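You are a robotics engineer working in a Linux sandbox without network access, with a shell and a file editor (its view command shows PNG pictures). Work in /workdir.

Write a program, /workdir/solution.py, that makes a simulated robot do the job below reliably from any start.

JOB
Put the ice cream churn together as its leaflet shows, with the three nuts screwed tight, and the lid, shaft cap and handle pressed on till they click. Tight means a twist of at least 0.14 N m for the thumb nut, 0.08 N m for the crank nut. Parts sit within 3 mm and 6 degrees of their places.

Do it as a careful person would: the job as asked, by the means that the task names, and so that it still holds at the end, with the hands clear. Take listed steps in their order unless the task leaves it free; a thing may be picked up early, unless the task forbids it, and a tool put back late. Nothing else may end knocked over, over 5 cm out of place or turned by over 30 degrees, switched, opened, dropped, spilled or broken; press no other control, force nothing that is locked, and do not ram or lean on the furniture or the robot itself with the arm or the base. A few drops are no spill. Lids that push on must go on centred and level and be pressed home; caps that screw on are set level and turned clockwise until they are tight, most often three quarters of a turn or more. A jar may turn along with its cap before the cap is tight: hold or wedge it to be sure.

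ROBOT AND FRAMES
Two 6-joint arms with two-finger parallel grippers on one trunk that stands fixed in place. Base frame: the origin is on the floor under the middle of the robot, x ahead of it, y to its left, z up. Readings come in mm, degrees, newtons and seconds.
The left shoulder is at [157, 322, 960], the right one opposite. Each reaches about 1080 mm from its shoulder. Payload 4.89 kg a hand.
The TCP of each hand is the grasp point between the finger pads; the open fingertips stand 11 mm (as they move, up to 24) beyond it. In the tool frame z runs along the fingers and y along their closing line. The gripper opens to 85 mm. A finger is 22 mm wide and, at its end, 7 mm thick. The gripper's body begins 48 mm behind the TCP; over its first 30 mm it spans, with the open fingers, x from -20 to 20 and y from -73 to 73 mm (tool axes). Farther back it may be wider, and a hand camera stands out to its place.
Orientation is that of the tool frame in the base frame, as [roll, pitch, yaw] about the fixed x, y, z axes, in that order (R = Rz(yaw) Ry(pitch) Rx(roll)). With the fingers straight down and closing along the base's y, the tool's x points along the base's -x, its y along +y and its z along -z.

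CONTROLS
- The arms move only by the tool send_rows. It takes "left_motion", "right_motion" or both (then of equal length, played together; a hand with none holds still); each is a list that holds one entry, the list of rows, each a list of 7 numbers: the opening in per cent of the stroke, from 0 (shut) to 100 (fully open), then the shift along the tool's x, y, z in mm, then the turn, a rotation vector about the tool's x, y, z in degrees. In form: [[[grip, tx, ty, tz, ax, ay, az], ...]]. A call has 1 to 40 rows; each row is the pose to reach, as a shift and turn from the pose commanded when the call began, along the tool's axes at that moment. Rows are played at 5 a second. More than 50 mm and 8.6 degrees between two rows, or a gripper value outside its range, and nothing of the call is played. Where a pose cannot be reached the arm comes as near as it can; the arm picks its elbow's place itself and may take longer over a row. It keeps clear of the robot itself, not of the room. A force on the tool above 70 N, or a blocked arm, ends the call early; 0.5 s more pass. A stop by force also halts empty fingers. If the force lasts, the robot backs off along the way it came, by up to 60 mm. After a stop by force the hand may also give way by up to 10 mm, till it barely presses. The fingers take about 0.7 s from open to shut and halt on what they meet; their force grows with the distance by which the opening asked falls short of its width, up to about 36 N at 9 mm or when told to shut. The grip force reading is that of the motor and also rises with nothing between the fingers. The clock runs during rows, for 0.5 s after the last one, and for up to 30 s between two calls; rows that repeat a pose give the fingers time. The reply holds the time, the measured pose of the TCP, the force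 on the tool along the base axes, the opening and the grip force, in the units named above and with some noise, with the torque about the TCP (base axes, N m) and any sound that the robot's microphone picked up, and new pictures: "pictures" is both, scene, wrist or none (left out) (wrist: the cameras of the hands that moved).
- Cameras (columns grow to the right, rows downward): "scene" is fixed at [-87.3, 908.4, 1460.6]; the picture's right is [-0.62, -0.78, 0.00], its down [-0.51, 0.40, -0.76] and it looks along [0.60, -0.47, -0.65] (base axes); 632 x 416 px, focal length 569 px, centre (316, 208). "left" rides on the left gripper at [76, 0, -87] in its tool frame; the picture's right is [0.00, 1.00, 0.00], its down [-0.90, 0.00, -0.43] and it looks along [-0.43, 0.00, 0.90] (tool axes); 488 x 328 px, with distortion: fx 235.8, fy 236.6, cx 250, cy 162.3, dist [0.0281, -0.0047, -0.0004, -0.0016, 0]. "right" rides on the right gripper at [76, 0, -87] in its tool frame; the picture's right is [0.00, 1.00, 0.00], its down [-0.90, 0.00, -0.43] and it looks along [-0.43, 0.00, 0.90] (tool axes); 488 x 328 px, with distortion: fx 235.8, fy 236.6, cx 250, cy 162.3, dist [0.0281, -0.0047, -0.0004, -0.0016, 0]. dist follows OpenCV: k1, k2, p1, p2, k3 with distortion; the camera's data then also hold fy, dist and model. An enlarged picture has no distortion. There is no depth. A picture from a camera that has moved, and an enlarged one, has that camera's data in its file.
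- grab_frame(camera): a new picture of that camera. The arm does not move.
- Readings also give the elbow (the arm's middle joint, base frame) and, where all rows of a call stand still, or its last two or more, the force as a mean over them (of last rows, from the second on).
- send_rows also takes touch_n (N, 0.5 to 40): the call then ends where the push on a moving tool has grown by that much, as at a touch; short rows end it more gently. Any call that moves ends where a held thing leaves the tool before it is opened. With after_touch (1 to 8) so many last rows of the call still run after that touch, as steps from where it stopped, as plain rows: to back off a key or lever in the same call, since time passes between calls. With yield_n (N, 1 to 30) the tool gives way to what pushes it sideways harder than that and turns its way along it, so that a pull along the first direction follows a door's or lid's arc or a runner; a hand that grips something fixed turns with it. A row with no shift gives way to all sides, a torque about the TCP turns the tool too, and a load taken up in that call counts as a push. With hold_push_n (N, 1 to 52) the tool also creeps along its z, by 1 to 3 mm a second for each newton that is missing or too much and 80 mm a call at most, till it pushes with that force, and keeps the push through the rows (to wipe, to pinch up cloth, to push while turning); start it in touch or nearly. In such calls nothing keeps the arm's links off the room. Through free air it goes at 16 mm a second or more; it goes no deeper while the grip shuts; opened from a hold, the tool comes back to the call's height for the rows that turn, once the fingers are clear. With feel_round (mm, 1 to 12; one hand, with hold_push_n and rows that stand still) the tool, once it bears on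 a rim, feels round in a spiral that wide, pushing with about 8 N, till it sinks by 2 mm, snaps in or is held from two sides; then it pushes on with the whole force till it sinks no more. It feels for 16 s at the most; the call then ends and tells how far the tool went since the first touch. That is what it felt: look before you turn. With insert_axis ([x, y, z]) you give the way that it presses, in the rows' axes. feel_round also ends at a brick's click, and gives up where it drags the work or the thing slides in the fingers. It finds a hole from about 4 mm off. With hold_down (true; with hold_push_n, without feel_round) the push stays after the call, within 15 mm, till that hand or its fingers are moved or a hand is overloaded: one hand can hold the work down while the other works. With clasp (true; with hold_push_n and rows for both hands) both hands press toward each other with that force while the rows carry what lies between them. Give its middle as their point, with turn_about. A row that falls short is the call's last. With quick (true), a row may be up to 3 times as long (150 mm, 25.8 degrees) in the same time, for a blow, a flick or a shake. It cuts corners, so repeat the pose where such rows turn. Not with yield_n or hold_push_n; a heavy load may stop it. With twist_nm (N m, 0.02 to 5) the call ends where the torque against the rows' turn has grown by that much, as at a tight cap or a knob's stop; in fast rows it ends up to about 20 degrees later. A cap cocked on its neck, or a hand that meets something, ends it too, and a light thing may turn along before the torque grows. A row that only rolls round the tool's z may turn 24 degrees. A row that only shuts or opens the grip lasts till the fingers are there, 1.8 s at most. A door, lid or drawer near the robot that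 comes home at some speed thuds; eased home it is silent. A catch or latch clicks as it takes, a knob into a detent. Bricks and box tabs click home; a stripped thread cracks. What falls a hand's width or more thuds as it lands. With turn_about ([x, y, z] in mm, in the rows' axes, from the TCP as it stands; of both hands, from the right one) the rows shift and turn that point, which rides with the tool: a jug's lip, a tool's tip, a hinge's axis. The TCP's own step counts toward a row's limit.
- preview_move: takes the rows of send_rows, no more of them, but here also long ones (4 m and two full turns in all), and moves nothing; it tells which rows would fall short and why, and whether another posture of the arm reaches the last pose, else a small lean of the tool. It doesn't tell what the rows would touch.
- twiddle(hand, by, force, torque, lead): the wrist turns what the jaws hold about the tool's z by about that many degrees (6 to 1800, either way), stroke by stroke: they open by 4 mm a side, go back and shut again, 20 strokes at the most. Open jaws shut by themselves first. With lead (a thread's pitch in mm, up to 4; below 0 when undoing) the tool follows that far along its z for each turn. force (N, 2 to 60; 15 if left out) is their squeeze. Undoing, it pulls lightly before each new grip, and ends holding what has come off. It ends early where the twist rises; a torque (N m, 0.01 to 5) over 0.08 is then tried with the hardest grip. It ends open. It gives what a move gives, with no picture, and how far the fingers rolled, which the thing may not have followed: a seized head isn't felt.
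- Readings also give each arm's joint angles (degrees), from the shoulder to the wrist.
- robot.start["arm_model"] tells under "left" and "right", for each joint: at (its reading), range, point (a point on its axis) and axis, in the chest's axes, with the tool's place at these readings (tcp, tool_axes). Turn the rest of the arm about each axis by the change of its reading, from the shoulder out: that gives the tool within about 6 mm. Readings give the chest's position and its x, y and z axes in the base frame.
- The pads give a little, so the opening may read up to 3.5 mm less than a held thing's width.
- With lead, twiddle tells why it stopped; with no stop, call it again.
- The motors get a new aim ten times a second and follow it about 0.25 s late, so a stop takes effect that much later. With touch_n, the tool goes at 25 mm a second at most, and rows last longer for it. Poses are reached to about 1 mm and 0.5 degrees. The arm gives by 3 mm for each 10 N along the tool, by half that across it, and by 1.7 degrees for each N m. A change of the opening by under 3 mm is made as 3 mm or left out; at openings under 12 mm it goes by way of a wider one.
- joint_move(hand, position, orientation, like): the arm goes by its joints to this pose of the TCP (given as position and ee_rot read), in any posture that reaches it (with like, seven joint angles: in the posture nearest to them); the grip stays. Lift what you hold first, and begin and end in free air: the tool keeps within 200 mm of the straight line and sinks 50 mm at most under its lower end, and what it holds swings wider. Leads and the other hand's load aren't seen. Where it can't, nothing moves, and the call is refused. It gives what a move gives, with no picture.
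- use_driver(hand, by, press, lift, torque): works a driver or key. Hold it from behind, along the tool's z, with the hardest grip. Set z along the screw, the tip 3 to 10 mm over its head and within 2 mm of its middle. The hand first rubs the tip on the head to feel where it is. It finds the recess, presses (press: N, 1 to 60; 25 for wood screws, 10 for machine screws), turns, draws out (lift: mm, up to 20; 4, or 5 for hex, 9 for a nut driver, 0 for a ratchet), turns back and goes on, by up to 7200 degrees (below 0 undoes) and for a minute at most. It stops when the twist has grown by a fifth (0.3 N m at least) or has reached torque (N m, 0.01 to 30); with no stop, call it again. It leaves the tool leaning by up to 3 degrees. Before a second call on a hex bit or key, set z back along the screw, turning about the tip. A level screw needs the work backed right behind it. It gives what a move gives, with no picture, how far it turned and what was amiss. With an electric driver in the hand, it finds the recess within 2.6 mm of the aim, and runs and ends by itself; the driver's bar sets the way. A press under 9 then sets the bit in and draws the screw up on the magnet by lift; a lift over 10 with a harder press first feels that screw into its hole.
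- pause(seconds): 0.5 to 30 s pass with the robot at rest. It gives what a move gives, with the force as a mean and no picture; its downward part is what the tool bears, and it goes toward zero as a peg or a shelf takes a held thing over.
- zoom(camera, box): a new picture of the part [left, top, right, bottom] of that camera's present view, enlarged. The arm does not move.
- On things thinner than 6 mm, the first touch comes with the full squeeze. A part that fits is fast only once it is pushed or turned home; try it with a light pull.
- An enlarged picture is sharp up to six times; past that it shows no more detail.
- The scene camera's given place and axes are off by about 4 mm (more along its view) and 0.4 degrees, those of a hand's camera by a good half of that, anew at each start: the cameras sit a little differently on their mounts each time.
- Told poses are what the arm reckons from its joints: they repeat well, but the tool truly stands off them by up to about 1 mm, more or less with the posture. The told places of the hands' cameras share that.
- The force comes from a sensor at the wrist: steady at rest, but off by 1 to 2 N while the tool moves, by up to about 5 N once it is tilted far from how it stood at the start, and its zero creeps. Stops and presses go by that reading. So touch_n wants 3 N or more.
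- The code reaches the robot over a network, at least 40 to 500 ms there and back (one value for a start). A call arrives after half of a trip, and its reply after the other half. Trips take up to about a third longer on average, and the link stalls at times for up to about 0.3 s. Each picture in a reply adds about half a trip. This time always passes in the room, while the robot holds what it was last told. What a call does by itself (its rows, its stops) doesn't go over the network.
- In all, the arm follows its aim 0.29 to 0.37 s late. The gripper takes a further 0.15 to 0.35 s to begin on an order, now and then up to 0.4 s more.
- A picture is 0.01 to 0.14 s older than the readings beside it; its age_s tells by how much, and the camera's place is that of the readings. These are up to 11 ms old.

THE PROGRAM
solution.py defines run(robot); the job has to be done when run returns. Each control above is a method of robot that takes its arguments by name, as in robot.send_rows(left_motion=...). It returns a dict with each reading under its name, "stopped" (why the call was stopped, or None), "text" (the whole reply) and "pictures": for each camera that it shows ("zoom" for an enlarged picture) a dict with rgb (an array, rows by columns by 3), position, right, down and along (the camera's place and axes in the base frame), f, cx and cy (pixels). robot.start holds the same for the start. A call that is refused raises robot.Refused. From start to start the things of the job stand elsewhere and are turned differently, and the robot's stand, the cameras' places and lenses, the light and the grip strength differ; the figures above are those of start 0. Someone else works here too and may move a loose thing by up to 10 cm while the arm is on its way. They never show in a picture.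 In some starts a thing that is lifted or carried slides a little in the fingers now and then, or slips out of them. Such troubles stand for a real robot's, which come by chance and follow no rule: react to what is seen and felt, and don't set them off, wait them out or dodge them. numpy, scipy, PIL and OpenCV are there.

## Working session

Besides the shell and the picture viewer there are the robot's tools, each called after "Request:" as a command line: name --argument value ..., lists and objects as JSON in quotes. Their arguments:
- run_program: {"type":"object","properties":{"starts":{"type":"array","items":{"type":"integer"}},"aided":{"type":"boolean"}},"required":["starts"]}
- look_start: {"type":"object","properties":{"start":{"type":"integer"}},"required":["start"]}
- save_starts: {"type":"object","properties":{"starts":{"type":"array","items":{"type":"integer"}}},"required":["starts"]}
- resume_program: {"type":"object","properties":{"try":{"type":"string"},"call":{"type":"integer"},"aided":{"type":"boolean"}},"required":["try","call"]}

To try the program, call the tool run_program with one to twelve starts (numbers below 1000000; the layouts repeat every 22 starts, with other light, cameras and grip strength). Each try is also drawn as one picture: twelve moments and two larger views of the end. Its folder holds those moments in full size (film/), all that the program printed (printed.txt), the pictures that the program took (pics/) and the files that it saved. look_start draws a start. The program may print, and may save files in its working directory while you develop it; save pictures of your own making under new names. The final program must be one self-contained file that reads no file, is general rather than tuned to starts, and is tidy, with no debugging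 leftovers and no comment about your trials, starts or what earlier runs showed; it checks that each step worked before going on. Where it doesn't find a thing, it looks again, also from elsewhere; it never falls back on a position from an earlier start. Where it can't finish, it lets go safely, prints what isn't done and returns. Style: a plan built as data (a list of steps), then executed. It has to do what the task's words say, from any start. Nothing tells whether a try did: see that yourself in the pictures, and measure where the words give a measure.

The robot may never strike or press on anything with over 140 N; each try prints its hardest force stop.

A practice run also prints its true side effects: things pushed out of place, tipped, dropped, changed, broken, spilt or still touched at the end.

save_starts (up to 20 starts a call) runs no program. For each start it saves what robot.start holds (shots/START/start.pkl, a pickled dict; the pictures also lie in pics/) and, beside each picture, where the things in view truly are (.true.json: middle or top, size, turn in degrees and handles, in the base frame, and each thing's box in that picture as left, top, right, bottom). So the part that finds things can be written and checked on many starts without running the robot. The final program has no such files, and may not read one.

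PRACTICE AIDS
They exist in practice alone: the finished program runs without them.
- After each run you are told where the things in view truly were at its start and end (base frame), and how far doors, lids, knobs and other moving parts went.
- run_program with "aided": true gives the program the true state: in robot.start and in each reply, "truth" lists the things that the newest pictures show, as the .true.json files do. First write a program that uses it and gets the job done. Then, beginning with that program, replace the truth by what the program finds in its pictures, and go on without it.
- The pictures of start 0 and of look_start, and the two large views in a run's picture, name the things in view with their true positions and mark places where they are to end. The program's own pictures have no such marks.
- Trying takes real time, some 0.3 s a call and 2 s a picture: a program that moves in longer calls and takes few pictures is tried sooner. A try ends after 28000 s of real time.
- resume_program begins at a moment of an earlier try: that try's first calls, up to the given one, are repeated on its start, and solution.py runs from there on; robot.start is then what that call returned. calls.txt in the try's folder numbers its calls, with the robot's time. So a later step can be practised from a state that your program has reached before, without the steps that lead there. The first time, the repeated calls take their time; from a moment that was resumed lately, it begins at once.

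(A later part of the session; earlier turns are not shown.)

View /workdir/tmp/a.png

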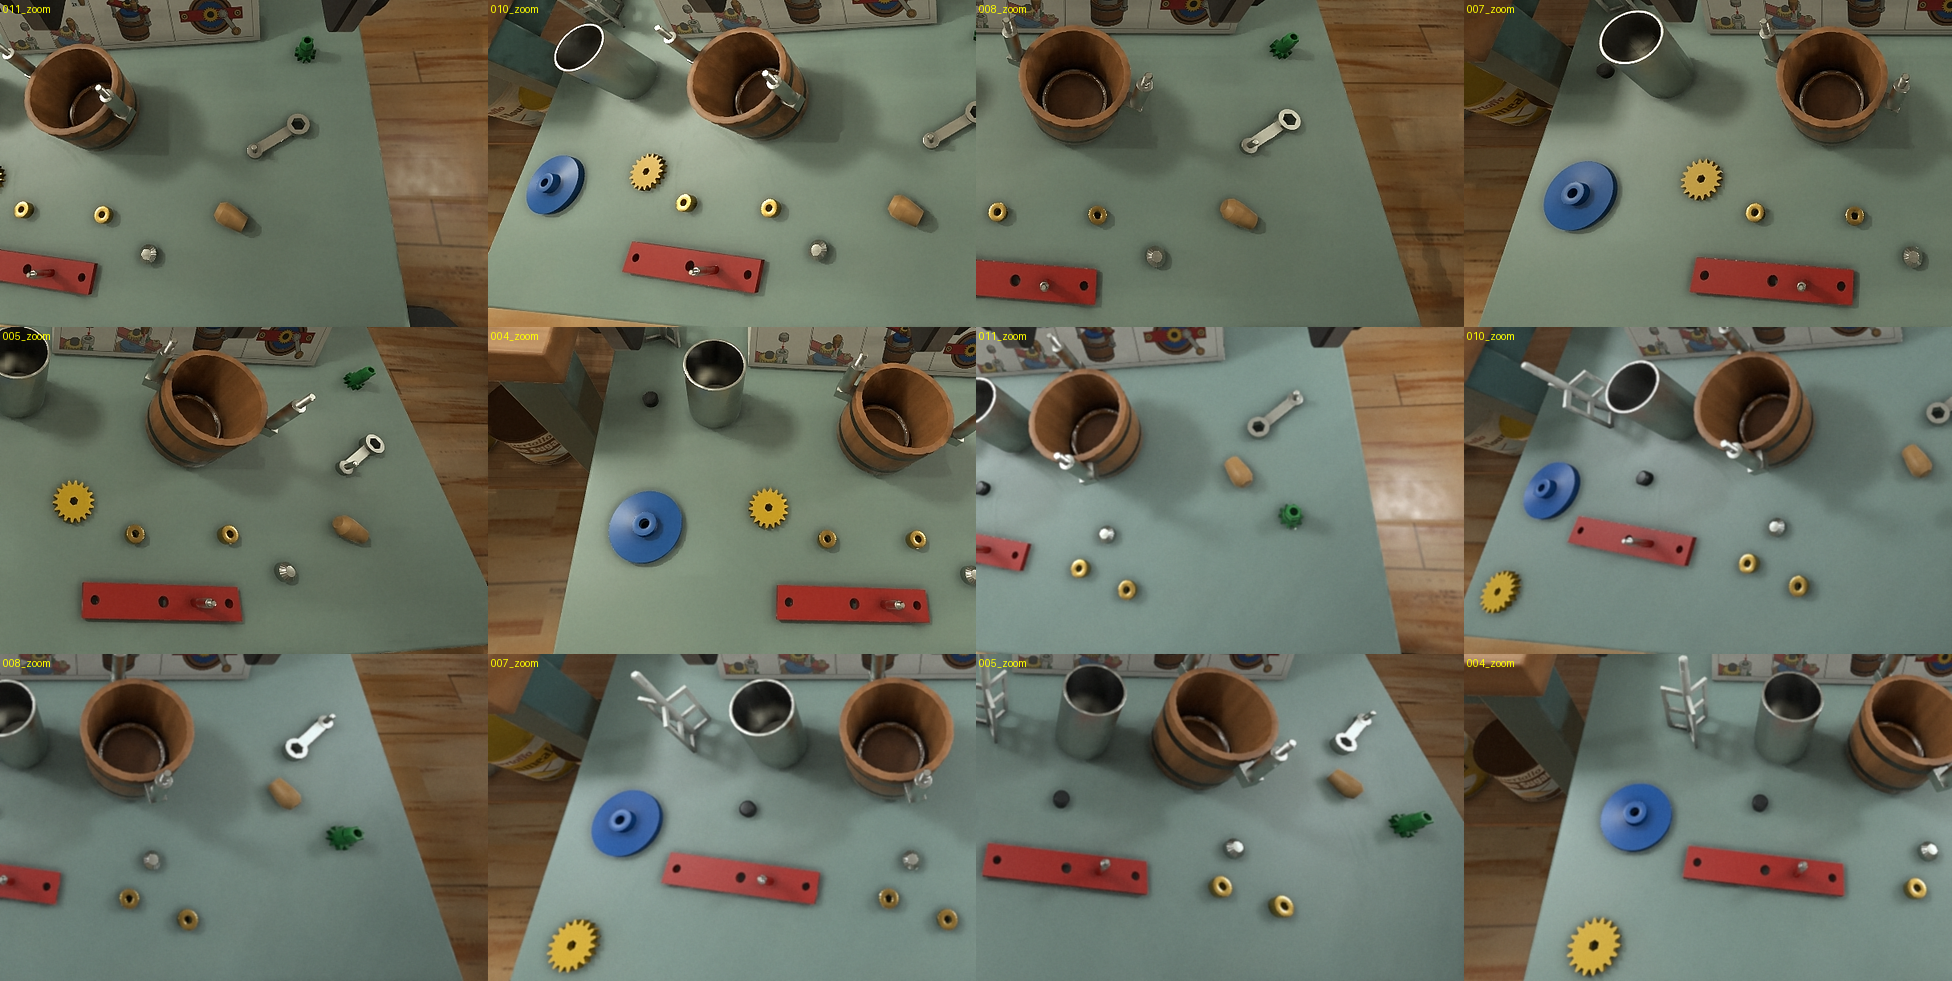

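```bash
cd /workdir; wc -l dev/*.py; ls runs
```

```text
  176 dev/arm.py
   84 dev/base0.py
    7 dev/dbg.py
   13 dev/e1.py
   47 dev/e2.py
   45 dev/find.py
   15 dev/fitdims.py
   20 dev/mont.py
   23 dev/ortho.py
   26 dev/shapes.py
    9 dev/t_table.py
   15 dev/tools.py
  362 dev/vis.py
  842 total
003_start0
004_start4
005_start4
006_start4
007_start0
008_start0
009_start0
010_start0
011_start0
012_start1
012_start15
012_start6
012_start9
```

```bash
cd /workdir; cat dev/vis.py dev/shapes.py
```

```text
import cv2
import numpy as np
from scipy.spatial.transform import Rotation

UP = np.array([0.0, 0.0, 1.0])


def turn(axis, degrees):
    return Rotation.from_euler(axis, degrees, degrees=True).as_matrix()


def rotvec(matrix):
    return Rotation.from_matrix(matrix).as_rotvec(degrees=True)


def from_rotvec(degrees):
    return Rotation.from_rotvec(degrees, degrees=True).as_matrix()


def heading(degrees):
    return np.array([np.cos(np.radians(degrees)), np.sin(np.radians(degrees)), 0.0])


def bearing(vector):
    return float(np.degrees(np.arctan2(vector[1], vector[0])))


def wrap(degrees, period=360.0):
    return (degrees + period / 2) % period - period / 2


def unit(vector):
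    return vector / np.maximum(np.linalg.norm(vector, axis=-1, keepdims=True), 1e-9)


class Pose:
    """A rigid placement: position p (mm) and axes R."""

    def __init__(self, p=(0, 0, 0), R=None):
        self.p = np.array(p, float)
        self.R = np.eye(3) if R is None else np.array(R, float)

    def __matmul__(self, other):
        return Pose(self.p + self.R @ other.p, self.R @ other.R)

    def __call__(self, points):
        return np.asarray(points, float) @ self.R.T + self.p

    def inv(self):
        return Pose(-self.R.T @ self.p, self.R.T)

    def shifted(self, shift):
        return Pose(self.p + shift, self.R)

    @property
    def yaw(self):
        return bearing(self.R[:, 0])

    @property
    def tilt(self):
        return float(np.degrees(np.arccos(np.clip(self.R[2, 2], -1, 1))))


def upright(p, yaw=0.0):
    return Pose(p, turn("z", yaw))


# ---------------------------------------------------------------- shapes

class Solid:
    """A cone frustum (outline None) or tapered prism along z; a hole if hollow."""

    def __init__(self, z0, z1, r0, r1=None, outline=None, at=(0, 0), hollow=False):
        self.z0, self.z1, self.r0, self.r1 = z0, z1, r0, r0 if r1 is None else r1
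        self.at, self.hollow, self.outline = np.array(at, float), hollow, outline
        self.reach = max(self.r0, self.r1)
        if outline is not None:
            angles = np.arctan2(outline[:, 1], outline[:, 0])
            self.outline, self.angles = outline[np.argsort(angles)], np.sort(angles)
            sides = np.roll(self.outline, -1, 0) - self.outline
            self.normals = unit(np.c_[sides[:, 1], -sides[:, 0]])
            self.offsets = (self.normals * self.outline).sum(1)
            self.reach *= np.linalg.norm(outline, axis=1).max()

    def holds(self, points, margin):
        """Which points lie deeper than margin inside."""
        x, y, z = points[:, 0] - self.at[0], points[:, 1] - self.at[1], points[:, 2]
        reach = self.reach - margin
        inside = (z > self.z0 + margin) & (z < self.z1 - margin) & (x * x + y * y < reach * reach)
        near = np.flatnonzero(inside)
        x, y = x[near], y[near]
        size = self.r0 + (self.r1 - self.r0) * (z[near] - self.z0) / (self.z1 - self.z0)
        if self.outline is None:
            inside[near] = np.hypot(x, y) < size - margin
        else:
            side = np.searchsorted(self.angles, np.arctan2(y, x)) - 1
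            out = self.normals[side, 0] * x + self.normals[side, 1] * y
            inside[near] = out < self.offsets[side] * size - margin
        return inside

    def edges(self, eye, pitch):
        """Points and tangents on the edges and on the outline as seen from eye."""
        centre = np.append(self.at, 0.0)
        lines, points, tangents = [], [], []
        if self.outline is None:
            for z, r in ((self.z0, self.r0), (self.z1, self.r1)):
                a = np.linspace(0, 2 * np.pi, max(12, int(2 * np.pi * r / pitch)), endpoint=False)
                points.append(centre + np.c_[r * np.cos(a), r * np.sin(a), np.full(len(a), z)])
                tangents.append(np.c_[-np.sin(a), np.cos(a), np.zeros(len(a))])
            to_eye = eye - centre
            slope = (self.r1 - self.r0) / (self.z1 - self.z0)
            cosine = (self.r0 + slope * (to_eye[2] - self.z0)) / max(np.hypot(*to_eye[:2]), 1e-6)
            if abs(cosine) < 0.98 and not self.hollow:
                for sign in (-1, 1):
                    out = heading(bearing(to_eye) + sign * np.degrees(np.arccos(cosine)))
                    lines.append((out * self.r0 + UP * self.z0, out * self.r1 + UP * self.z1))
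        else:
            low, high = (np.c_[self.outline * r, np.full(len(self.outline), z)]
                         for z, r in ((self.z0, self.r0), (self.z1, self.r1)))
            lines = [*zip(low, np.roll(low, -1, 0)), *zip(high, np.roll(high, -1, 0)), *zip(low, high)]
        for a, b in lines:
            length = np.linalg.norm(b - a)
            count = int(length / pitch + 0.5)
            if count:
                points.append(centre + a + np.outer((np.arange(count) + 0.5) / count, b - a))
                tangents.append(np.tile((b - a) / length, (count, 1)))
        return points, tangents


def hexagon(phase=0.0):
    """Corners of a hexagon that is 1 across its flats."""
    return np.array([heading(phase + 60 * k)[:2] for k in range(6)]) / np.sqrt(3)


def block(x0, x1, half_y, z0, z1, yaw=0.0):
    half_x, spin = (x1 - x0) / 2, turn("z", yaw)[:2, :2]
    corners = np.array([[1, 1], [-1, 1], [-1, -1], [1, -1]]) * [half_x, half_y]
    return Solid(z0, z1, 1.0, outline=corners @ spin.T, at=spin @ [x0 + half_x, 0])


def cogs(count, flank):
    """Outline of a gear from its tooth flank, given as (radius, half width) pairs."""
    tooth = np.array([(r, -w) for r, w in flank] + [(r, w) for r, w in flank[::-1]])
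    return np.vstack([tooth @ turn("z", 360 * k / count)[:2, :2].T for k in range(count)])


def lathe(*profile, at=(0, 0)):
    """Frusta through the (height, radius) pairs."""
    return [Solid(z0, z1, r0, r1, at=at) for (z0, r0), (z1, r1) in zip(profile, profile[1:]) if z1 > z0]


class Shape:
    """Solids and holes, applied in their order. period is the turn about z that repeats it."""

    def __init__(self, solids, period=0.0):
        self.solids, self.period = solids, period
        self.height = max(s.z1 for s in solids if not s.hollow)
        self.radius = max(np.hypot(*s.at) + s.reach for s in solids)
        self.size = np.hypot(self.radius, self.height / 2)
        self.centre = UP * self.height / 2

    def holds(self, points, margin=0.15):
        inside = np.zeros(len(points), bool)
        for solid in self.solids:
            if solid.hollow:
                inside &= ~solid.holds(points, -margin)
            else:
                inside |= solid.holds(points, margin) | (
                    solid.holds(points + UP * 2 * margin, margin) & self.under(solid, points, margin))
        return inside

    def under(self, solid, points, margin):
        return points[:, 2] > solid.z0 - margin * (1 if solid.z0 > 0 else -1)

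    def hides(self, points, eye):
        """Which points this shape covers from eye (all in the shape's frame)."""
        rays = unit(eye - points)
        middle = ((self.centre - points) * rays).sum(1)
        miss = ((self.centre - points) ** 2).sum(1) - middle ** 2
        half = np.sqrt(np.maximum(self.size ** 2 - miss, 0))
        near, far = np.maximum(middle - half, 0.5), middle + half
        hidden = np.zeros(len(points), bool)
        crossing = np.flatnonzero(far > near)
        if len(crossing):
            steps = np.linspace(0, 1, 60) ** 1.3
            reach = near[crossing, None] + (far - near)[crossing, None] * steps
            probes = points[crossing, None] + rays[crossing, None] * reach[..., None]
            hidden[crossing] = self.holds(probes.reshape(-1, 3)).reshape(reach.shape).any(1)
        return hidden

    def edges(self, eye, pitch):
        found = [solid.edges(eye, pitch) for solid in self.solids]
        points = np.vstack([p for part, _ in found for p in part])
        tangents = np.vstack([t for _, part in found for t in part])
        _, keep = np.unique(np.round(points * 4), axis=0, return_index=True)
        points, tangents = points[keep], tangents[keep]
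        seen = self.holds(points, -0.3) & ~self.hides(points, eye)
        return points[seen], tangents[seen]


# ---------------------------------------------------------------- pictures

class View:
    """A picture without distortion and the camera that took it."""

    def __init__(self, picture, mount=None):
        self.rgb = np.asarray(picture["rgb"])
        self.f, self.centre = picture["f"], np.array([picture["cx"], picture["cy"]]) - 0.5
        axes = np.array([picture["right"], picture["down"], picture["along"]]).T
        self.told = Pose(picture["position"], Rotation.from_matrix(axes).as_matrix())
        self.camera = self.told @ (mount or Pose())
        self.height, self.width = self.rgb.shape[:2]
        self.tone = np.log(cv2.GaussianBlur(self.rgb.astype(np.float32), (0, 0), 0.9) + 14)
        self.blockers = []
        self.maps = {}

    def project(self, points):
        local = (points - self.camera.p) @ self.camera.R
        return self.centre + self.f * local[..., :2] / np.maximum(local[..., 2:], 1.0)

    def ray(self, pixels):
        flat = (np.asarray(pixels, float) - self.centre) / self.f
        return unit(np.concatenate([flat, np.ones_like(flat[..., :1])], -1) @ self.camera.R.T)

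    def scale(self, point):
        """mm per pixel at a point."""
        return max((point - self.camera.p) @ self.camera.R[:, 2], 1.0) / self.f

    def within(self, pixels, border=2):
        return ((pixels >= border) & (pixels <= np.array([self.width, self.height]) - 1 - border)).all(-1)

    def sample(self, image, pixels):
        pixels = pixels.astype(np.float32)
        return cv2.remap(image, pixels[..., 0], pixels[..., 1], cv2.INTER_LINEAR, borderMode=cv2.BORDER_REPLICATE)

    def outline(self, shape, pose, spacing, others=()):
        """The shape's edge points in sight (base frame), their pixels and their pixel normals."""
        eye = self.camera.p
        points, tangents = shape.edges(pose.inv()(eye), spacing * self.scale(pose(shape.centre)))
        points, tangents = pose(points), tangents @ pose.R.T
        pixels = self.project(points)
        along = self.project(points + tangents * 0.1) - pixels
        keep = self.within(pixels) & (np.linalg.norm(along, axis=1) * self.scale(pose.p) > 0.03)
        for other, place in (*self.blockers, *others):
            back = place.inv()
            keep[keep] = ~other.hides(back(points[keep]), back(eye))
        along = unit(along[keep])
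        return points[keep], pixels[keep], np.c_[-along[:, 1], along[:, 0]]

    def edge_offsets(self, pixels, normals, span):
        """For each point the offset along its normal of the likeliest edge, and that edge's strength."""
        steps = np.arange(-span - 2, span + 3.0)
        line = pixels[:, None] + normals[:, None] * steps[None, :, None]
        beside = normals[:, None, ::-1] * [1.5, -1.5]
        tone = sum(self.sample(self.tone, line + k * beside) for k in (-1, 0, 1)) / 3
        slope = np.linalg.norm(tone[:, 2:] - tone[:, :-2], axis=2)
        before, here, after = slope[:, :-2], slope[:, 1:-1], slope[:, 2:]
        peaks = np.where((here >= before) & (here > after), here / (here + EDGE), 0)
        best = np.argmax(peaks * np.exp(-(steps[2:-2] / span) ** 2), axis=1)
        rows = np.arange(len(best))
        a, b, c = before[rows, best], here[rows, best], after[rows, best]
        offsets = steps[2:-2][best] + np.clip(0.5 * (a - c) / np.minimum(a - 2 * b + c, -1e-6), -1, 1)
        return offsets, np.clip(2.5 * peaks[rows, best] - 0.6, 0, 1)

    def edge_maps(self, blur):
        """Edge strength for 8 directions of the normal, spread by blur pixels."""
        if blur not in self.maps:
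            gx, gy = (cv2.Sobel(self.tone, cv2.CV_32F, *order, scale=0.25) for order in ((1, 0), (0, 1)))
            xx, xy, yy = (gx * gx).sum(2), (gx * gy).sum(2), (gy * gy).sum(2)
            full = np.sqrt(xx + yy) + 1e-6
            crisp = np.maximum(full - 0.8 * cv2.GaussianBlur(full, (0, 0), 3), 0)
            strength = np.clip(2.5 * crisp / (crisp + 0.5 * EDGE) - 0.6, 0, 1)
            disc = cv2.getStructuringElement(cv2.MORPH_ELLIPSE, (2 * blur + 1, 2 * blur + 1))
            maps = []
            for angle in np.arange(8) * np.pi / 8:
                c, s = np.cos(angle), np.sin(angle)
                share = (xx * c * c + 2 * xy * c * s + yy * s * s) / full ** 2
                wide = cv2.dilate((strength * share ** 4).astype(np.float32), disc)
                maps.append(cv2.GaussianBlur(wide, (0, 0), 0.5 * blur + 0.3))
            maps = np.array(maps)
            self.maps[blur] = maps - 0.5 * maps.mean(0)
        return self.maps[blur]


EDGE = 0.12


def edge_terms(view, shape, pose, outline, span):
    """Weighted normal equations of one view: rows for the shape's pose and for the camera's."""
    points = pose(outline[0])
    pixels, normals = view.project(points), outline[1]
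    offsets, strength = view.edge_offsets(pixels, normals, span)
    local = (points - view.camera.p) @ view.camera.R
    slope = np.c_[normals, -(normals * local[:, :2]).sum(1) / local[:, 2]] * view.f / local[:, 2:]
    world = slope @ view.camera.R.T
    by_pose = np.c_[world, np.radians(np.cross(points - pose.p, world))]
    by_camera = -np.c_[slope, np.radians(np.cross(local, slope))]
    weights = strength / (1 + (offsets / (0.3 * span + 0.2)) ** 2) ** 2
    return by_pose, by_camera, offsets, weights, strength


def local_outline(view, shape, pose, others=(), spacing=5):
    points, _, normals = view.outline(shape, pose, spacing, others)
    return pose.inv()(points), normals


def nudged(pose, step):
    return Pose(pose.p + step[:3], from_rotvec(step[3:]) @ pose.R)


def fit(shape, pose, views, spread, others=(), spans=(6, 4, 2), axes=np.eye(3), prior=None):
    """Draw the shape onto the edges in the views. spread: how far it may go (3 mm, 3 degrees) along axes.

    Returns the pose and the share of its edges that the pictures confirm."""
    prior = prior or pose
    both = np.kron(np.eye(2), axes)
    stiffness = both @ np.diag(1 / np.square(np.array(spread, float))) @ both.T
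    quality = 0.0
    for span in spans:
        outlines = [(view, local_outline(view, shape, pose, others)) for view in views]
        outlines = [(view, outline) for view, outline in outlines if len(outline[0]) > 8]
        if not outlines:
            return pose, 0.0
        for _ in range(4):
            hessian = stiffness.copy()
            gradient = stiffness @ np.r_[prior.p - pose.p, rotvec(prior.R @ pose.R.T)]
            matches = []
            for view, outline in outlines:
                rows, _, offsets, weights, strength = edge_terms(view, shape, pose, outline, span)
                hessian += (rows.T * weights) @ rows * 0.25
                gradient += (rows.T * weights) @ offsets * 0.25
                matches.append(strength * (np.abs(offsets) < 1.3))
            pose = nudged(pose, np.linalg.solve(hessian, gradient))
            quality = float(np.concatenate(matches).mean())
    return pose, quality


def search(shape, poses, views, shifts, step, others=()):
    """The best of the poses under any of the shifts, by how many edges it meets."""
    best = (-1.0, poses[0])
    for pose in poses:
        total, count = np.zeros(len(shifts)), 0
        for view in views:
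            scale = view.scale(pose(shape.centre))
            blur = int(np.clip(round(0.5 * step / scale), 1, 6))
            points, pixels, normals = view.outline(shape, pose, max(3, shape.size / scale / 12), others)
            if len(points) < 6:
                continue
            maps = view.edge_maps(blur)
            bins = np.round(np.arctan2(normals[:, 1], normals[:, 0]) * 8 / np.pi).astype(int) % 8
            spots = np.rint(view.project(points[None] + shifts[:, None])).astype(int)
            total += maps[bins, spots[..., 1].clip(0, view.height - 1), spots[..., 0].clip(0, view.width - 1)].sum(1)
            count += len(points)
        if count and total.max() / count > best[0]:
            best = (total.max() / count, pose.shifted(shifts[np.argmax(total)]))
    return best[1], best[0]


def disc_of(radius, step, axes=np.eye(3)):
    line = np.arange(-int(radius / step), int(radius / step) + 1) * step
    grid = np.array([(x, y) for x in line for y in line if np.hypot(x, y) <= radius])
    return grid @ axes[:, :2].T

def make_shapes(D):
    posts = [s for x in (-76, 76) for s in lathe((D['post0'], D['postr']), (138, D['postr']), (138, D['studr']), (158.5, D['studr']), (160, D['studtip']), at=(x, 0))]
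    return {
    "tub": Shape([*lathe((0, D['tubfoot']), (D['tubh'], D['tubr'])), Solid(12, D['tubh'], D['tubin0'], D['tubin'], hollow=True), *posts], 180),
    "canister": Shape([Solid(0, 108, D['canr']), Solid(4, 108, D['canin'], hollow=True)]),
    "dasher": Shape([Solid(0, 132, D['shaft']), Solid(132, 147.5, D['dhex'], outline=hexagon(D['dph'])), Solid(147.5, 149, D['dhex'], D['dhex2'], outline=hexagon(D['dph'])),
                     *[block(x0, x1, D['bw'], z0, z1, 120 * k) for k in range(3)
                       for x0, x1, z0, z1 in ((D['bin'], D['bout'], 0, D['bh']), (4, D['bin'], D['b0'], D['b1']), (4, D['bin'], D['b2'], D['b3']), (4, D['bin'], D['b4'], D['bh']))]], 120),
    "lid": Shape([*lathe((0, D['lidr']), (D['lidh'], D['lidr']), (D['lidh'], D['hubr']), (23, D['hubr'])), Solid(0, 23, D['lidhole'], hollow=True)]),
    "bridge": Shape([block(-D['brl'], D['brl'], D['brw'], 0, D['brh']), *[Solid(0, D['brh'], r, at=(x, 0), hollow=True) for x, r in ((-76, D['brhole']), (0, D['brmid']), (76, D['brhole']))],
                     *lathe((D['brh'], D['pinr']), (D['pinh'], D['pinr']), (D['pinh'], 3), (59, 3), (60, 2), at=(D['pinx'], 0))], 360),
    "thumb nut": Shape([Solid(0, 14, D['nutr']), Solid(0, 14, D['nuthole'], hollow=True)]),
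    "large gear": Shape([Solid(0, 10, 1, outline=cogs(18, [(D['g0'], D['gw0']), (D['g1'], D['gw1']), (D['g2'], D['gw2'])])), Solid(0, 10, D['ghex'], outline=hexagon(D['gph']), hollow=True)], 60),
    "cap": Shape(lathe((0, D['capr']), (D['caph'], D['capr']), (14, D['captop']))),
    "small gear": Shape([Solid(0, D['sgh'], 1, outline=cogs(9, [(D['s0'], D['sw0']), (D['s1'], D['sw1']), (D['s2'], D['sw2'])])), Solid(D['sgh'], D['shub'], D['shubr']),
                         Solid(D['shub'], D['sch'], D['shex'], outline=hexagon(D['sph'])), Solid(D['sch'], 40, D['shex'], D['shex2'], outline=hexagon(D['sph'])), Solid(0, 40, D['sbore'], hollow=True)], 120),
    "crank": Shape([Solid(0, D['chubh'], D['chub']), block(D['chub'] - 1, D['cl'] - 7, D['cw'], D['ca0'], D['ca1']), Solid(0, D['chubh'], D['chex'], outline=hexagon(D['cph']), hollow=True),
                    *lathe((0, D['cend']), (D['cendh'], D['cend']), (D['cendh'], D['cpin']), (26, D['cpin']), (27, D['cpin2']), at=(D['cl'], 0))], 360),
    "crank nut": Shape(lathe((0, D['cnr']), (D['cnh'], D['cnr']), (16, D['cntop']))),
    "handle": Shape(lathe((0, D['h0']), (D['hz1'], D['h1']), (D['hz2'], D['h2']), (37, D['h3']))),
    }
DIMS = dict(post0=90, postr=8, studr=4, studtip=2.8, tubfoot=56, tubh=100, tubr=63, tubin0=49, tubin=55, canr=36, canin=33.5, shaft=5, dhex=8, dhex2=6, dph=30, bw=1.5, bin=27, bout=31, bh=92, b0=2,b1=10,b2=42,b3=50,b4=85,
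  lidr=40, lidh=11, hubr=13, lidhole=5.7, brl=89, brw=17, brh=10, brhole=4.8, brmid=5.6, pinr=4, pinh=51, pinx=33.75, nutr=10.2, nuthole=4.4, g0=19.4, gw0=2.2, g1=22.5, gw1=1.5, g2=24.6, gw2=0.7, ghex=8.8, gph=30,
  capr=10, caph=11, captop=7, sgh=10, s0=8.2, sw0=2, s1=11.25, sw1=1.5, s2=14, sw2=0.6, shub=28, shubr=9, sch=38.5, shex=14, shex2=12, sph=0, sbore=4.4, chubh=12, chub=13, cl=66, cw=6, ca0=0, ca1=7, chex=14.8, cph=30, cend=9, cendh=9, cpin=3.5, cpin2=2.5,
  cnr=10.7, cnh=10, cntop=6, h0=9, hz1=20, h1=12, hz2=30, h2=13, h3=7)
```

```bash
cd /workdir; cat dev/find.py dev/arm.py dev/dbg.py dev/e2.py dev/tools.py
```

```text
# ---------------------------------------------------------------- finding things

TABLE_Z = 740.0
TABLE = Shape([block(-300, 300, 380, 0, 18)], 180)
BOARD = Shape([block(-1, 1, 210, 0, 305)], 360)


def plain_view(picture, mount=None):
    """A View of any picture, with the lens's distortion taken out."""
    if "dist" in picture:
        lens = np.array([[picture["f"], 0, picture["cx"] - 0.5], [0, picture["fy"], picture["cy"] - 0.5], [0, 0, 1]])
        ideal = lens.copy()
        ideal[1, 1] = picture["f"]
        picture = dict(picture, rgb=cv2.undistort(np.asarray(picture["rgb"]), lens, np.array(picture["dist"]), None, ideal))
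    return View(picture, mount)


def hues(tone):
    """Green over red, blue over green and brightness, all as logarithms."""
    return tone[..., 1] - tone[..., 0], tone[..., 2] - tone[..., 1], tone.mean(-1)


def find_table(views):
    """The table top's pose: its middle, with x pointing away from the robot."""
    step = 8.0
    x, y = np.meshgrid(np.arange(-200, 1700, step), np.arange(-1200, 1500, step), indexing="ij")
    grid = np.stack([x, y, np.full_like(x, TABLE_Z)], -1)
    votes = np.zeros(x.shape, np.float32)
    for view in views:
        pixels = view.project(grid)
        green, blue, light = hues(view.sample(view.tone, pixels))
        top = (green > 0.03) & (green - blue > 0.07) & (green < 0.42) & (blue < 0.09) & (light > 4.4)
        wood = (green < -0.17) & (blue < -0.2) & (light > 4.0)
        votes += view.within(pixels) * (top - 0.7 * wood)
    best = (-np.inf, None)
    middle = ((votes.shape[1] - 1) / 2, (votes.shape[0] - 1) / 2)
    for yaw in np.arange(-90, 90, 1.5):
        spin = cv2.getRotationMatrix2D(middle, -yaw, 1.0)
        sums = cv2.boxFilter(cv2.warpAffine(votes, spin, votes.shape[::-1]), -1, (95, 75))
        if sums.max() > best[0]:
            row, column = np.unravel_index(sums.argmax(), sums.shape)
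            column, row = cv2.invertAffineTransform(spin) @ [column, row, 1]
            best = (sums.max(), upright([x[0, 0] + row * step, y[0, 0] + column * step, TABLE_Z], yaw))
    return best[1]

# ---------------------------------------------------------------- the arm

CAMERA = Pose([76, 0, -87], np.array([[0, -0.9026, -0.4305], [1, 0, 0], [0, -0.4305, 0.9026]]))
STROKE = 85.0


class Trouble(Exception):
    """A step did not work; the message says how."""


def fingertip(width):
    """How far the fingertips stand beyond the TCP at this opening."""
    return np.sqrt(57 ** 2 - ((width - 12) / 2) ** 2) - 32.6


def tool_axes(yaw, lean=0.0, toward=0.0):
    """Fingers down with the camera looking along yaw, then leant so that they point toward that bearing."""
    return from_rotvec(lean * heading(toward - 90)) @ turn("z", yaw) @ np.diag([-1.0, 1.0, -1.0])


def hand_balls(width):
    """Balls (x, y, z, radius) in the tool frame that cover the gripper and its camera."""
    g, t = width / 2, fingertip(width)
    finger = [(x, g + 3.5, t - h, 3.6) for x in (-7.5, 0, 7.5) for h in (3.6, 10, 18, 26, 34)]
    finger += [(x, g + 9, t - h, 5) for x in (-3, 3) for h in (12, 20, 28, 35)]
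    finger += [(0, g + 15, t - 44, 7), (0, g + 24, t - 51, 8), (0, g / 2 + 16, t - 58, 16),
               (0, g / 2 + 38, t - 70, 10), (0, g / 5 + 50, t - 90, 14)]
    body = [(0, -20, -76, 24), (0, 20, -76, 24), (0, 0, -105, 39), (0, 0, -150, 42), (0, 0, -200, 42),
            (-48, 0, -84, 24), (56, 0, -102, 16), (88, 0, -88, 26)]
    return np.array([(x, s * y, z, r) for x, y, z, r in finger for s in (-1, 1)] + body, float)


class Room:
    """Obstacles as rounded boxes: (pose of the middle, half sizes, rounding in the plane)."""

    def __init__(self, boxes):
        self.back = np.array([pose.R for pose, _, _ in boxes])
        self.middle = np.array([pose.p for pose, _, _ in boxes])
        self.half = np.array([half for _, half, _ in boxes], float)
        self.rounding = np.array([rounding for _, _, rounding in boxes], float)

    def clearance(self, balls):
        """The least gap between the obstacles and the balls, over the last axis of balls."""
        flat = balls.reshape(-1, 4)
        least = np.full(len(flat), 1e3)
        for back, middle, half, rounding in zip(self.back, self.middle, self.half, self.rounding):
            q = np.abs((flat[:, :3] - middle) @ back) - half
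            side = np.hypot(*np.maximum(q[:, :2], 0).T) + np.minimum(q[:, :2].max(1), 0) - rounding
            gap = np.hypot(np.maximum(side, 0), np.maximum(q[:, 2], 0)) + np.minimum(np.maximum(side, q[:, 2]), 0)
            least = np.minimum(least, gap)
        return (least - flat[:, 3]).reshape(balls.shape[:-1]).min(-1)


def box(pose, x, y, z, rounding=0.0):
    """A Room entry from its ranges in a frame."""
    ranges = np.array([x, y, z], float)
    return pose @ Pose(ranges.mean(1)), np.diff(ranges)[:, 0] / 2, rounding


class Arm:
    """One arm: its kinematics, its readings and its moves."""

    UPPER, FORE, SIDE, WRIST, TOOL = 425.0, 392.0, 134.0, 100.0, 242.0

    def __init__(self, robot, name):
        self.robot, self.name = robot, name
        model = robot.start["arm_model"][name]
        self.base = np.array(model["point"][0]) + np.round(robot.start["chest position"])
        self.side = np.sign(model["axis"][0][2])
        self.mount = Pose()
        self.width = STROKE
        self.read(robot.start)
        self.aim = self.pose

    def read(self, reply):
        self.reply = reply
        self.pose = Pose(reply[self.name + "_position"], turn("xyz", reply[self.name + "_ee_rot"]))
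        self.opening = reply[self.name + "_opening"]
        self.force = np.array(reply.get(self.name + "_mean force", reply[self.name + "_ft_force"]))
        self.moment = np.array(reply[self.name + "_moment"])

    def frame(self, p, z):
        """For TCPs p with fingers along z: the wrist's middle, the arm plane's axes and the wrist link."""
        wrist = p - self.TOOL * z
        flat = wrist - self.base
        swing = np.arctan2(flat[..., 1], flat[..., 0]) - self.side * np.arcsin(
            np.minimum(self.SIDE / np.hypot(flat[..., 0], flat[..., 1]), 1))
        ahead = np.stack([np.cos(swing), np.sin(swing), 0 * swing], -1)
        left = np.cross(UP, ahead)
        return wrist, ahead, left, unit(np.cross(z, left))

    def roll(self, pose):
        """The last joint's angle: 0 with the camera toward the shoulder."""
        link = self.frame(pose.p, pose.R[:, 2])[3]
        return float(np.degrees(np.arctan2(link @ -pose.R[:, 1], link @ -pose.R[:, 0])))

    def links(self, p, R):
        """For stacks of poses: the reach to spare in mm (below 0 out of reach), and balls that cover the arm."""
        z = R[:, :, 2]
        wrist, ahead, left, link = self.frame(p, z)
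        out = self.side * left
        hub = wrist - self.WRIST * link - self.SIDE * out
        span = np.linalg.norm(hub - self.base, axis=1)
        line = unit(hub - self.base)
        along = np.minimum((span ** 2 + self.UPPER ** 2 - self.FORE ** 2) / (2 * span), self.UPPER)
        elbow = self.base + line * along[:, None] + np.cross(line, left) * np.sqrt(self.UPPER ** 2 - along ** 2)[:, None]
        roll = np.degrees(np.arctan2(-(link * R[:, :, 1]).sum(1), -(link * R[:, :, 0]).sum(1)))
        spare = np.minimum.reduce([self.UPPER + self.FORE - 2 - span, span - 170, 10 * (173 - np.abs(roll)),
                                   1000 * (0.9 - np.abs((z * left).sum(1))), 1000 * ((link * ahead).sum(1) + 0.6)])
        chains = [(self.base + 138 * out, elbow + 138 * out, 58, 6), (elbow + 138 * out, elbow, 60, 3),
                  (elbow, hub, 44, 8), (hub - 15 * out, hub + self.SIDE * out, 44, 4),
                  (hub + self.SIDE * out - 20 * link, wrist, 44, 4), (wrist - 20 * z, wrist, 44, 1)]
        balls = [np.c_[a + (b - a) * share, np.full(len(p), radius)]
                 for a, b, radius, count in chains for share in np.linspace(0, 1, count)]
        return spare, np.stack(balls, 1)

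    def check(self, poses, room, width, load=None):
        """The least reach to spare and the least gap to the room over the poses. load: balls in the tool frame."""
        p, R = np.array([pose.p for pose in poses]), np.array([pose.R for pose in poses])
        spare, links = self.links(p, R)
        if spare.min() < 0:
            return spare.min(), -np.inf
        hand = hand_balls(width) if load is None else np.vstack([hand_balls(width), load])
        placed = np.concatenate([np.einsum("nij,kj->nki", R, hand[:, :3]) + p[:, None],
                                 np.broadcast_to(hand[:, 3:], (len(p), len(hand), 1))], -1)
        return spare.min(), min(room.clearance(placed).min(), room.clearance(links).min() - 8)

    def line(self, a, b, step=44.0, swing=7.5):
        """Poses on a straight way from a to b that keeps the last joint within its range."""
        za, zb = a.R[:, 2], b.R[:, 2]
        roll_a, roll_b = self.roll(a), self.roll(b)
        count = int(max(1, np.ceil(np.linalg.norm(b.p - a.p) / step)))
        while True:
            share = np.linspace(0, 1, count + 1)[:, None]
            p, z = a.p + (b.p - a.p) * share, unit(za + (zb - za) * share)
            link, roll = self.frame(p, z)[3], np.radians(roll_a + (roll_b - roll_a) * share)
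            x = -link * np.cos(roll) + np.cross(z, link) * np.sin(roll)
            R = np.stack([x, np.cross(z, x), z], -1)
            most = np.degrees(Rotation.from_matrix(R[:-1].transpose(0, 2, 1) @ R[1:]).magnitude().max())
            if most <= swing or count > 200:
                return [Pose(*pair) for pair in zip(p[1:], R[1:])]
            count = max(count + 1, int(count * most / swing))

    def path(self, *stations, **pace):
        return [pose for a, b in zip(stations, stations[1:]) for pose in self.line(a, b, **pace)]

    def play(self, poses, widths=None, **options):
        """Send the poses as rows, in as many calls as it takes. Returns why it stopped, or None."""
        widths = [self.width] * len(poses) if widths is None else widths
        for first in range(0, len(poses), 40):
            back, part = self.aim.inv(), poses[first:first + 40]
            rows = [[float(np.clip(100 * width / STROKE, 0, 100)), *map(float, step.p), *map(float, rotvec(step.R))]
                    for width, step in zip(widths[first:], (back @ pose for pose in part))]
            self.read(self.robot.send_rows(**{self.name + "_motion": [rows]}, **options))
            self.aim, self.width = part[-1], widths[first + len(part) - 1]
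            log(self, rows, options)  #DBG
            if self.reply["stopped"]:
                self.aim = self.pose
                return self.reply["stopped"]
        return None

    def look(self, points, least=28.0):
        """An enlarged picture from this hand's camera that takes in the points."""
        camera = self.pose @ CAMERA
        local = camera.inv()(points)
        lens = self.robot.start["pictures"][self.name]
        height, width = np.shape(lens["rgb"])[:2]
        flat = local[:, :2] / np.maximum(local[:, 2:], 10)
        bulge = 1 + lens.get("dist", [0])[0] * np.minimum((flat ** 2).sum(1, keepdims=True), 2)
        pixels = np.clip(flat * bulge * lens["f"] + [lens["cx"], lens["cy"]], 0, [width, height])
        low, high, limit = pixels.min(0), pixels.max(0), np.array([width, height]) / 2
        half = limit * np.clip(((high - low) / 2 / limit).max(), least / limit[1], 0.95)
        middle = np.clip((low + high) / 2, half, 2 * limit - half)
        reply = self.robot.zoom(camera=self.name, box=[float(v) for v in (*(middle - half), *(middle + half))])
        return View(reply["pictures"]["zoom"], self.mount)
import pickle,time
def log(arm,rows,options):
    r=arm.reply; h=arm.name
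    extra=' | '.join(l for l in r['text'].split('\n') if not l.startswith(('time_s','left_','right_','chest','left joints allow','right joints allow')))
    extra=extra.replace("the force on the tool changed by as much as was asked; the commanded pose now lies on the row's line, as far along as the tool got",'touch')
    with open('moves.txt','a') as f:
        print('#',getattr(arm.robot,'_n',''),'t',r['time_s'],h[0],len(rows),options or '','p',arm.pose.p,'e',(arm.pose.p-arm.aim.p).round(1),rotvec(arm.pose.R@arm.aim.R.T).round(1),'F',arm.force.round(1),'M',arm.moment,'w',round(arm.width,1),arm.opening,extra,file=f)
def gaze(eye,target,yaw,drop=12):
    z=unit(np.array(target,float)-eye); y=unit(np.cross(z,-heading(yaw))); y=unit(heading(yaw+90)-z*(heading(yaw+90)@z))
    cam=Pose(eye,np.stack([y,np.cross(z,y),z],1)@turn('x',-drop))
    return cam@CAMERA.inv()
def ball(P,r): return np.array(P)+r*np.vstack([np.eye(3),-np.eye(3)])
def run(robot):
    t0=time.time()
    L,R=Arm(robot,'left'),Arm(robot,'right')
    T=find_table([plain_view(p) for p in robot.start['pictures'].values()])
    fixed=[box(T,(-300,300),(-380,380),(-30,0)),box(T,(-30,900),(365,1200),(-30,175)),box(T@Pose([70,0,0],turn('y',30)),(0,100),(-260,260),(0,310))]
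    things=[t for t in robot.start['truth'] if 'leaflet' not in t['name']]
    room=Room(fixed+[box(upright(t['centre'][:2]+[0],t['yaw']),(-t['size'][0]/2,t['size'][0]/2),(-t['size'][1]/2,t['size'][1]/2),t['foot_top_z']) for t in things])
    R.play(R.line(R.aim,Pose([300,-680,1120],tool_axes(-30))))
    def go(p,margin=15):
        for up in (None,1000,1050,1100):
            st=[L.aim,p] if up is None else [L.aim,Pose([*L.aim.p[:2],max(up,L.aim.p[2])],L.aim.R),Pose([*p.p[:2],max(up,p.p[2])],p.R),p]
            if L.check([p],room,L.width)[1]<margin: return False
            if L.check(L.path(*st,step=20),room,L.width)[1]>margin-3:
                L.play(L.path(*st,step=100,swing=20)+[p],quick=True); return True
        return False
    meta=[]
    for y in (240,0,-240):
        eye=T([-200,y,480]); target=T([-90,y*0.6,0])
        for k in range(40):
            p=gaze(eye,target,T.yaw)
            if L.check([p],room,85)[0]>15: break
            eye=eye+10*unit(L.base+[0,0,100]-eye)
        ok=go(p)
        print('survey',y,k,ok,L.pose.p,L.roll(L.pose),L.reply['left_joint angles'])
        for y0,y1 in ((-20,390),(-390,20)):
            v=L.look(T([[-310,y0,0],[-310,y1,0],[150,y0,0],[150,y1,0]])); meta.append(('survey',v.told.p,v.f,L.pose.p,L.pose.R))
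    if CLOSE:
      for t in things:
        P=np.array(t['centre']); r=np.linalg.norm(t['size'][1:] if t['name']!='gear bridge' else [178,60])/2+6
        if t['name']=='churn crank': r=52
        if t['name']=='churn tub': r=105
        n=0
        b=bearing(P-L.base)
        for yaw,lean,d in ((0,-20,60),(100,0,50),(-100,15,70),(30,35,70),(-140,0,60),(150,25,60),(-50,30,80)):
            ax=tool_axes(b+yaw,lean,b+yaw)
            for extra in (0,30,60):
                p=Pose(P-ax[:,2]*(d+extra+r*1.1),ax)
                if n<4 and go(p):
                    n+=1; v=L.look(ball(P,r)); meta.append((t['name'],v.told.p,v.f,L.pose.p,L.pose.R)); break
        print(t['name'],n,L.reply['time_s'],time.time()-t0)
    pickle.dump((meta,things,T.p,T.yaw),open('meta.pkl','wb'))
    print('real',time.time()-t0)
import json,glob,sys
from PIL import Image
exec(open('/workdir/dev/vis.py').read()); exec(open('/workdir/dev/shapes.py').read())
def load(path,mount=None):
    p=json.load(open(path[:-4]+'.json')); p['rgb']=np.array(Image.open(path).convert('RGB')); return View(p,mount)
def draw(view,items,k=1,others=()):
    im=cv2.resize(view.rgb,None,fx=k,fy=k,interpolation=cv2.INTER_CUBIC)
    for shape,pose in items:
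        _,px,_=view.outline(shape,pose,5,others)
        for u,v in px: cv2.circle(im,(int((u+.5)*k),int((v+.5)*k)),1 if k>1 else 0,(255,0,255),-1)
    return im
def sheet(ims,cols,out='/workdir/tmp/a.png',rot=True):
    ims=[np.ascontiguousarray(i[::-1,::-1]) if rot else i for i in ims]
    while len(ims)%cols: ims.append(ims[0]*0)
    Image.fromarray(np.vstack([np.hstack(ims[i:i+cols]) for i in range(0,len(ims),cols)])).save(out)
```

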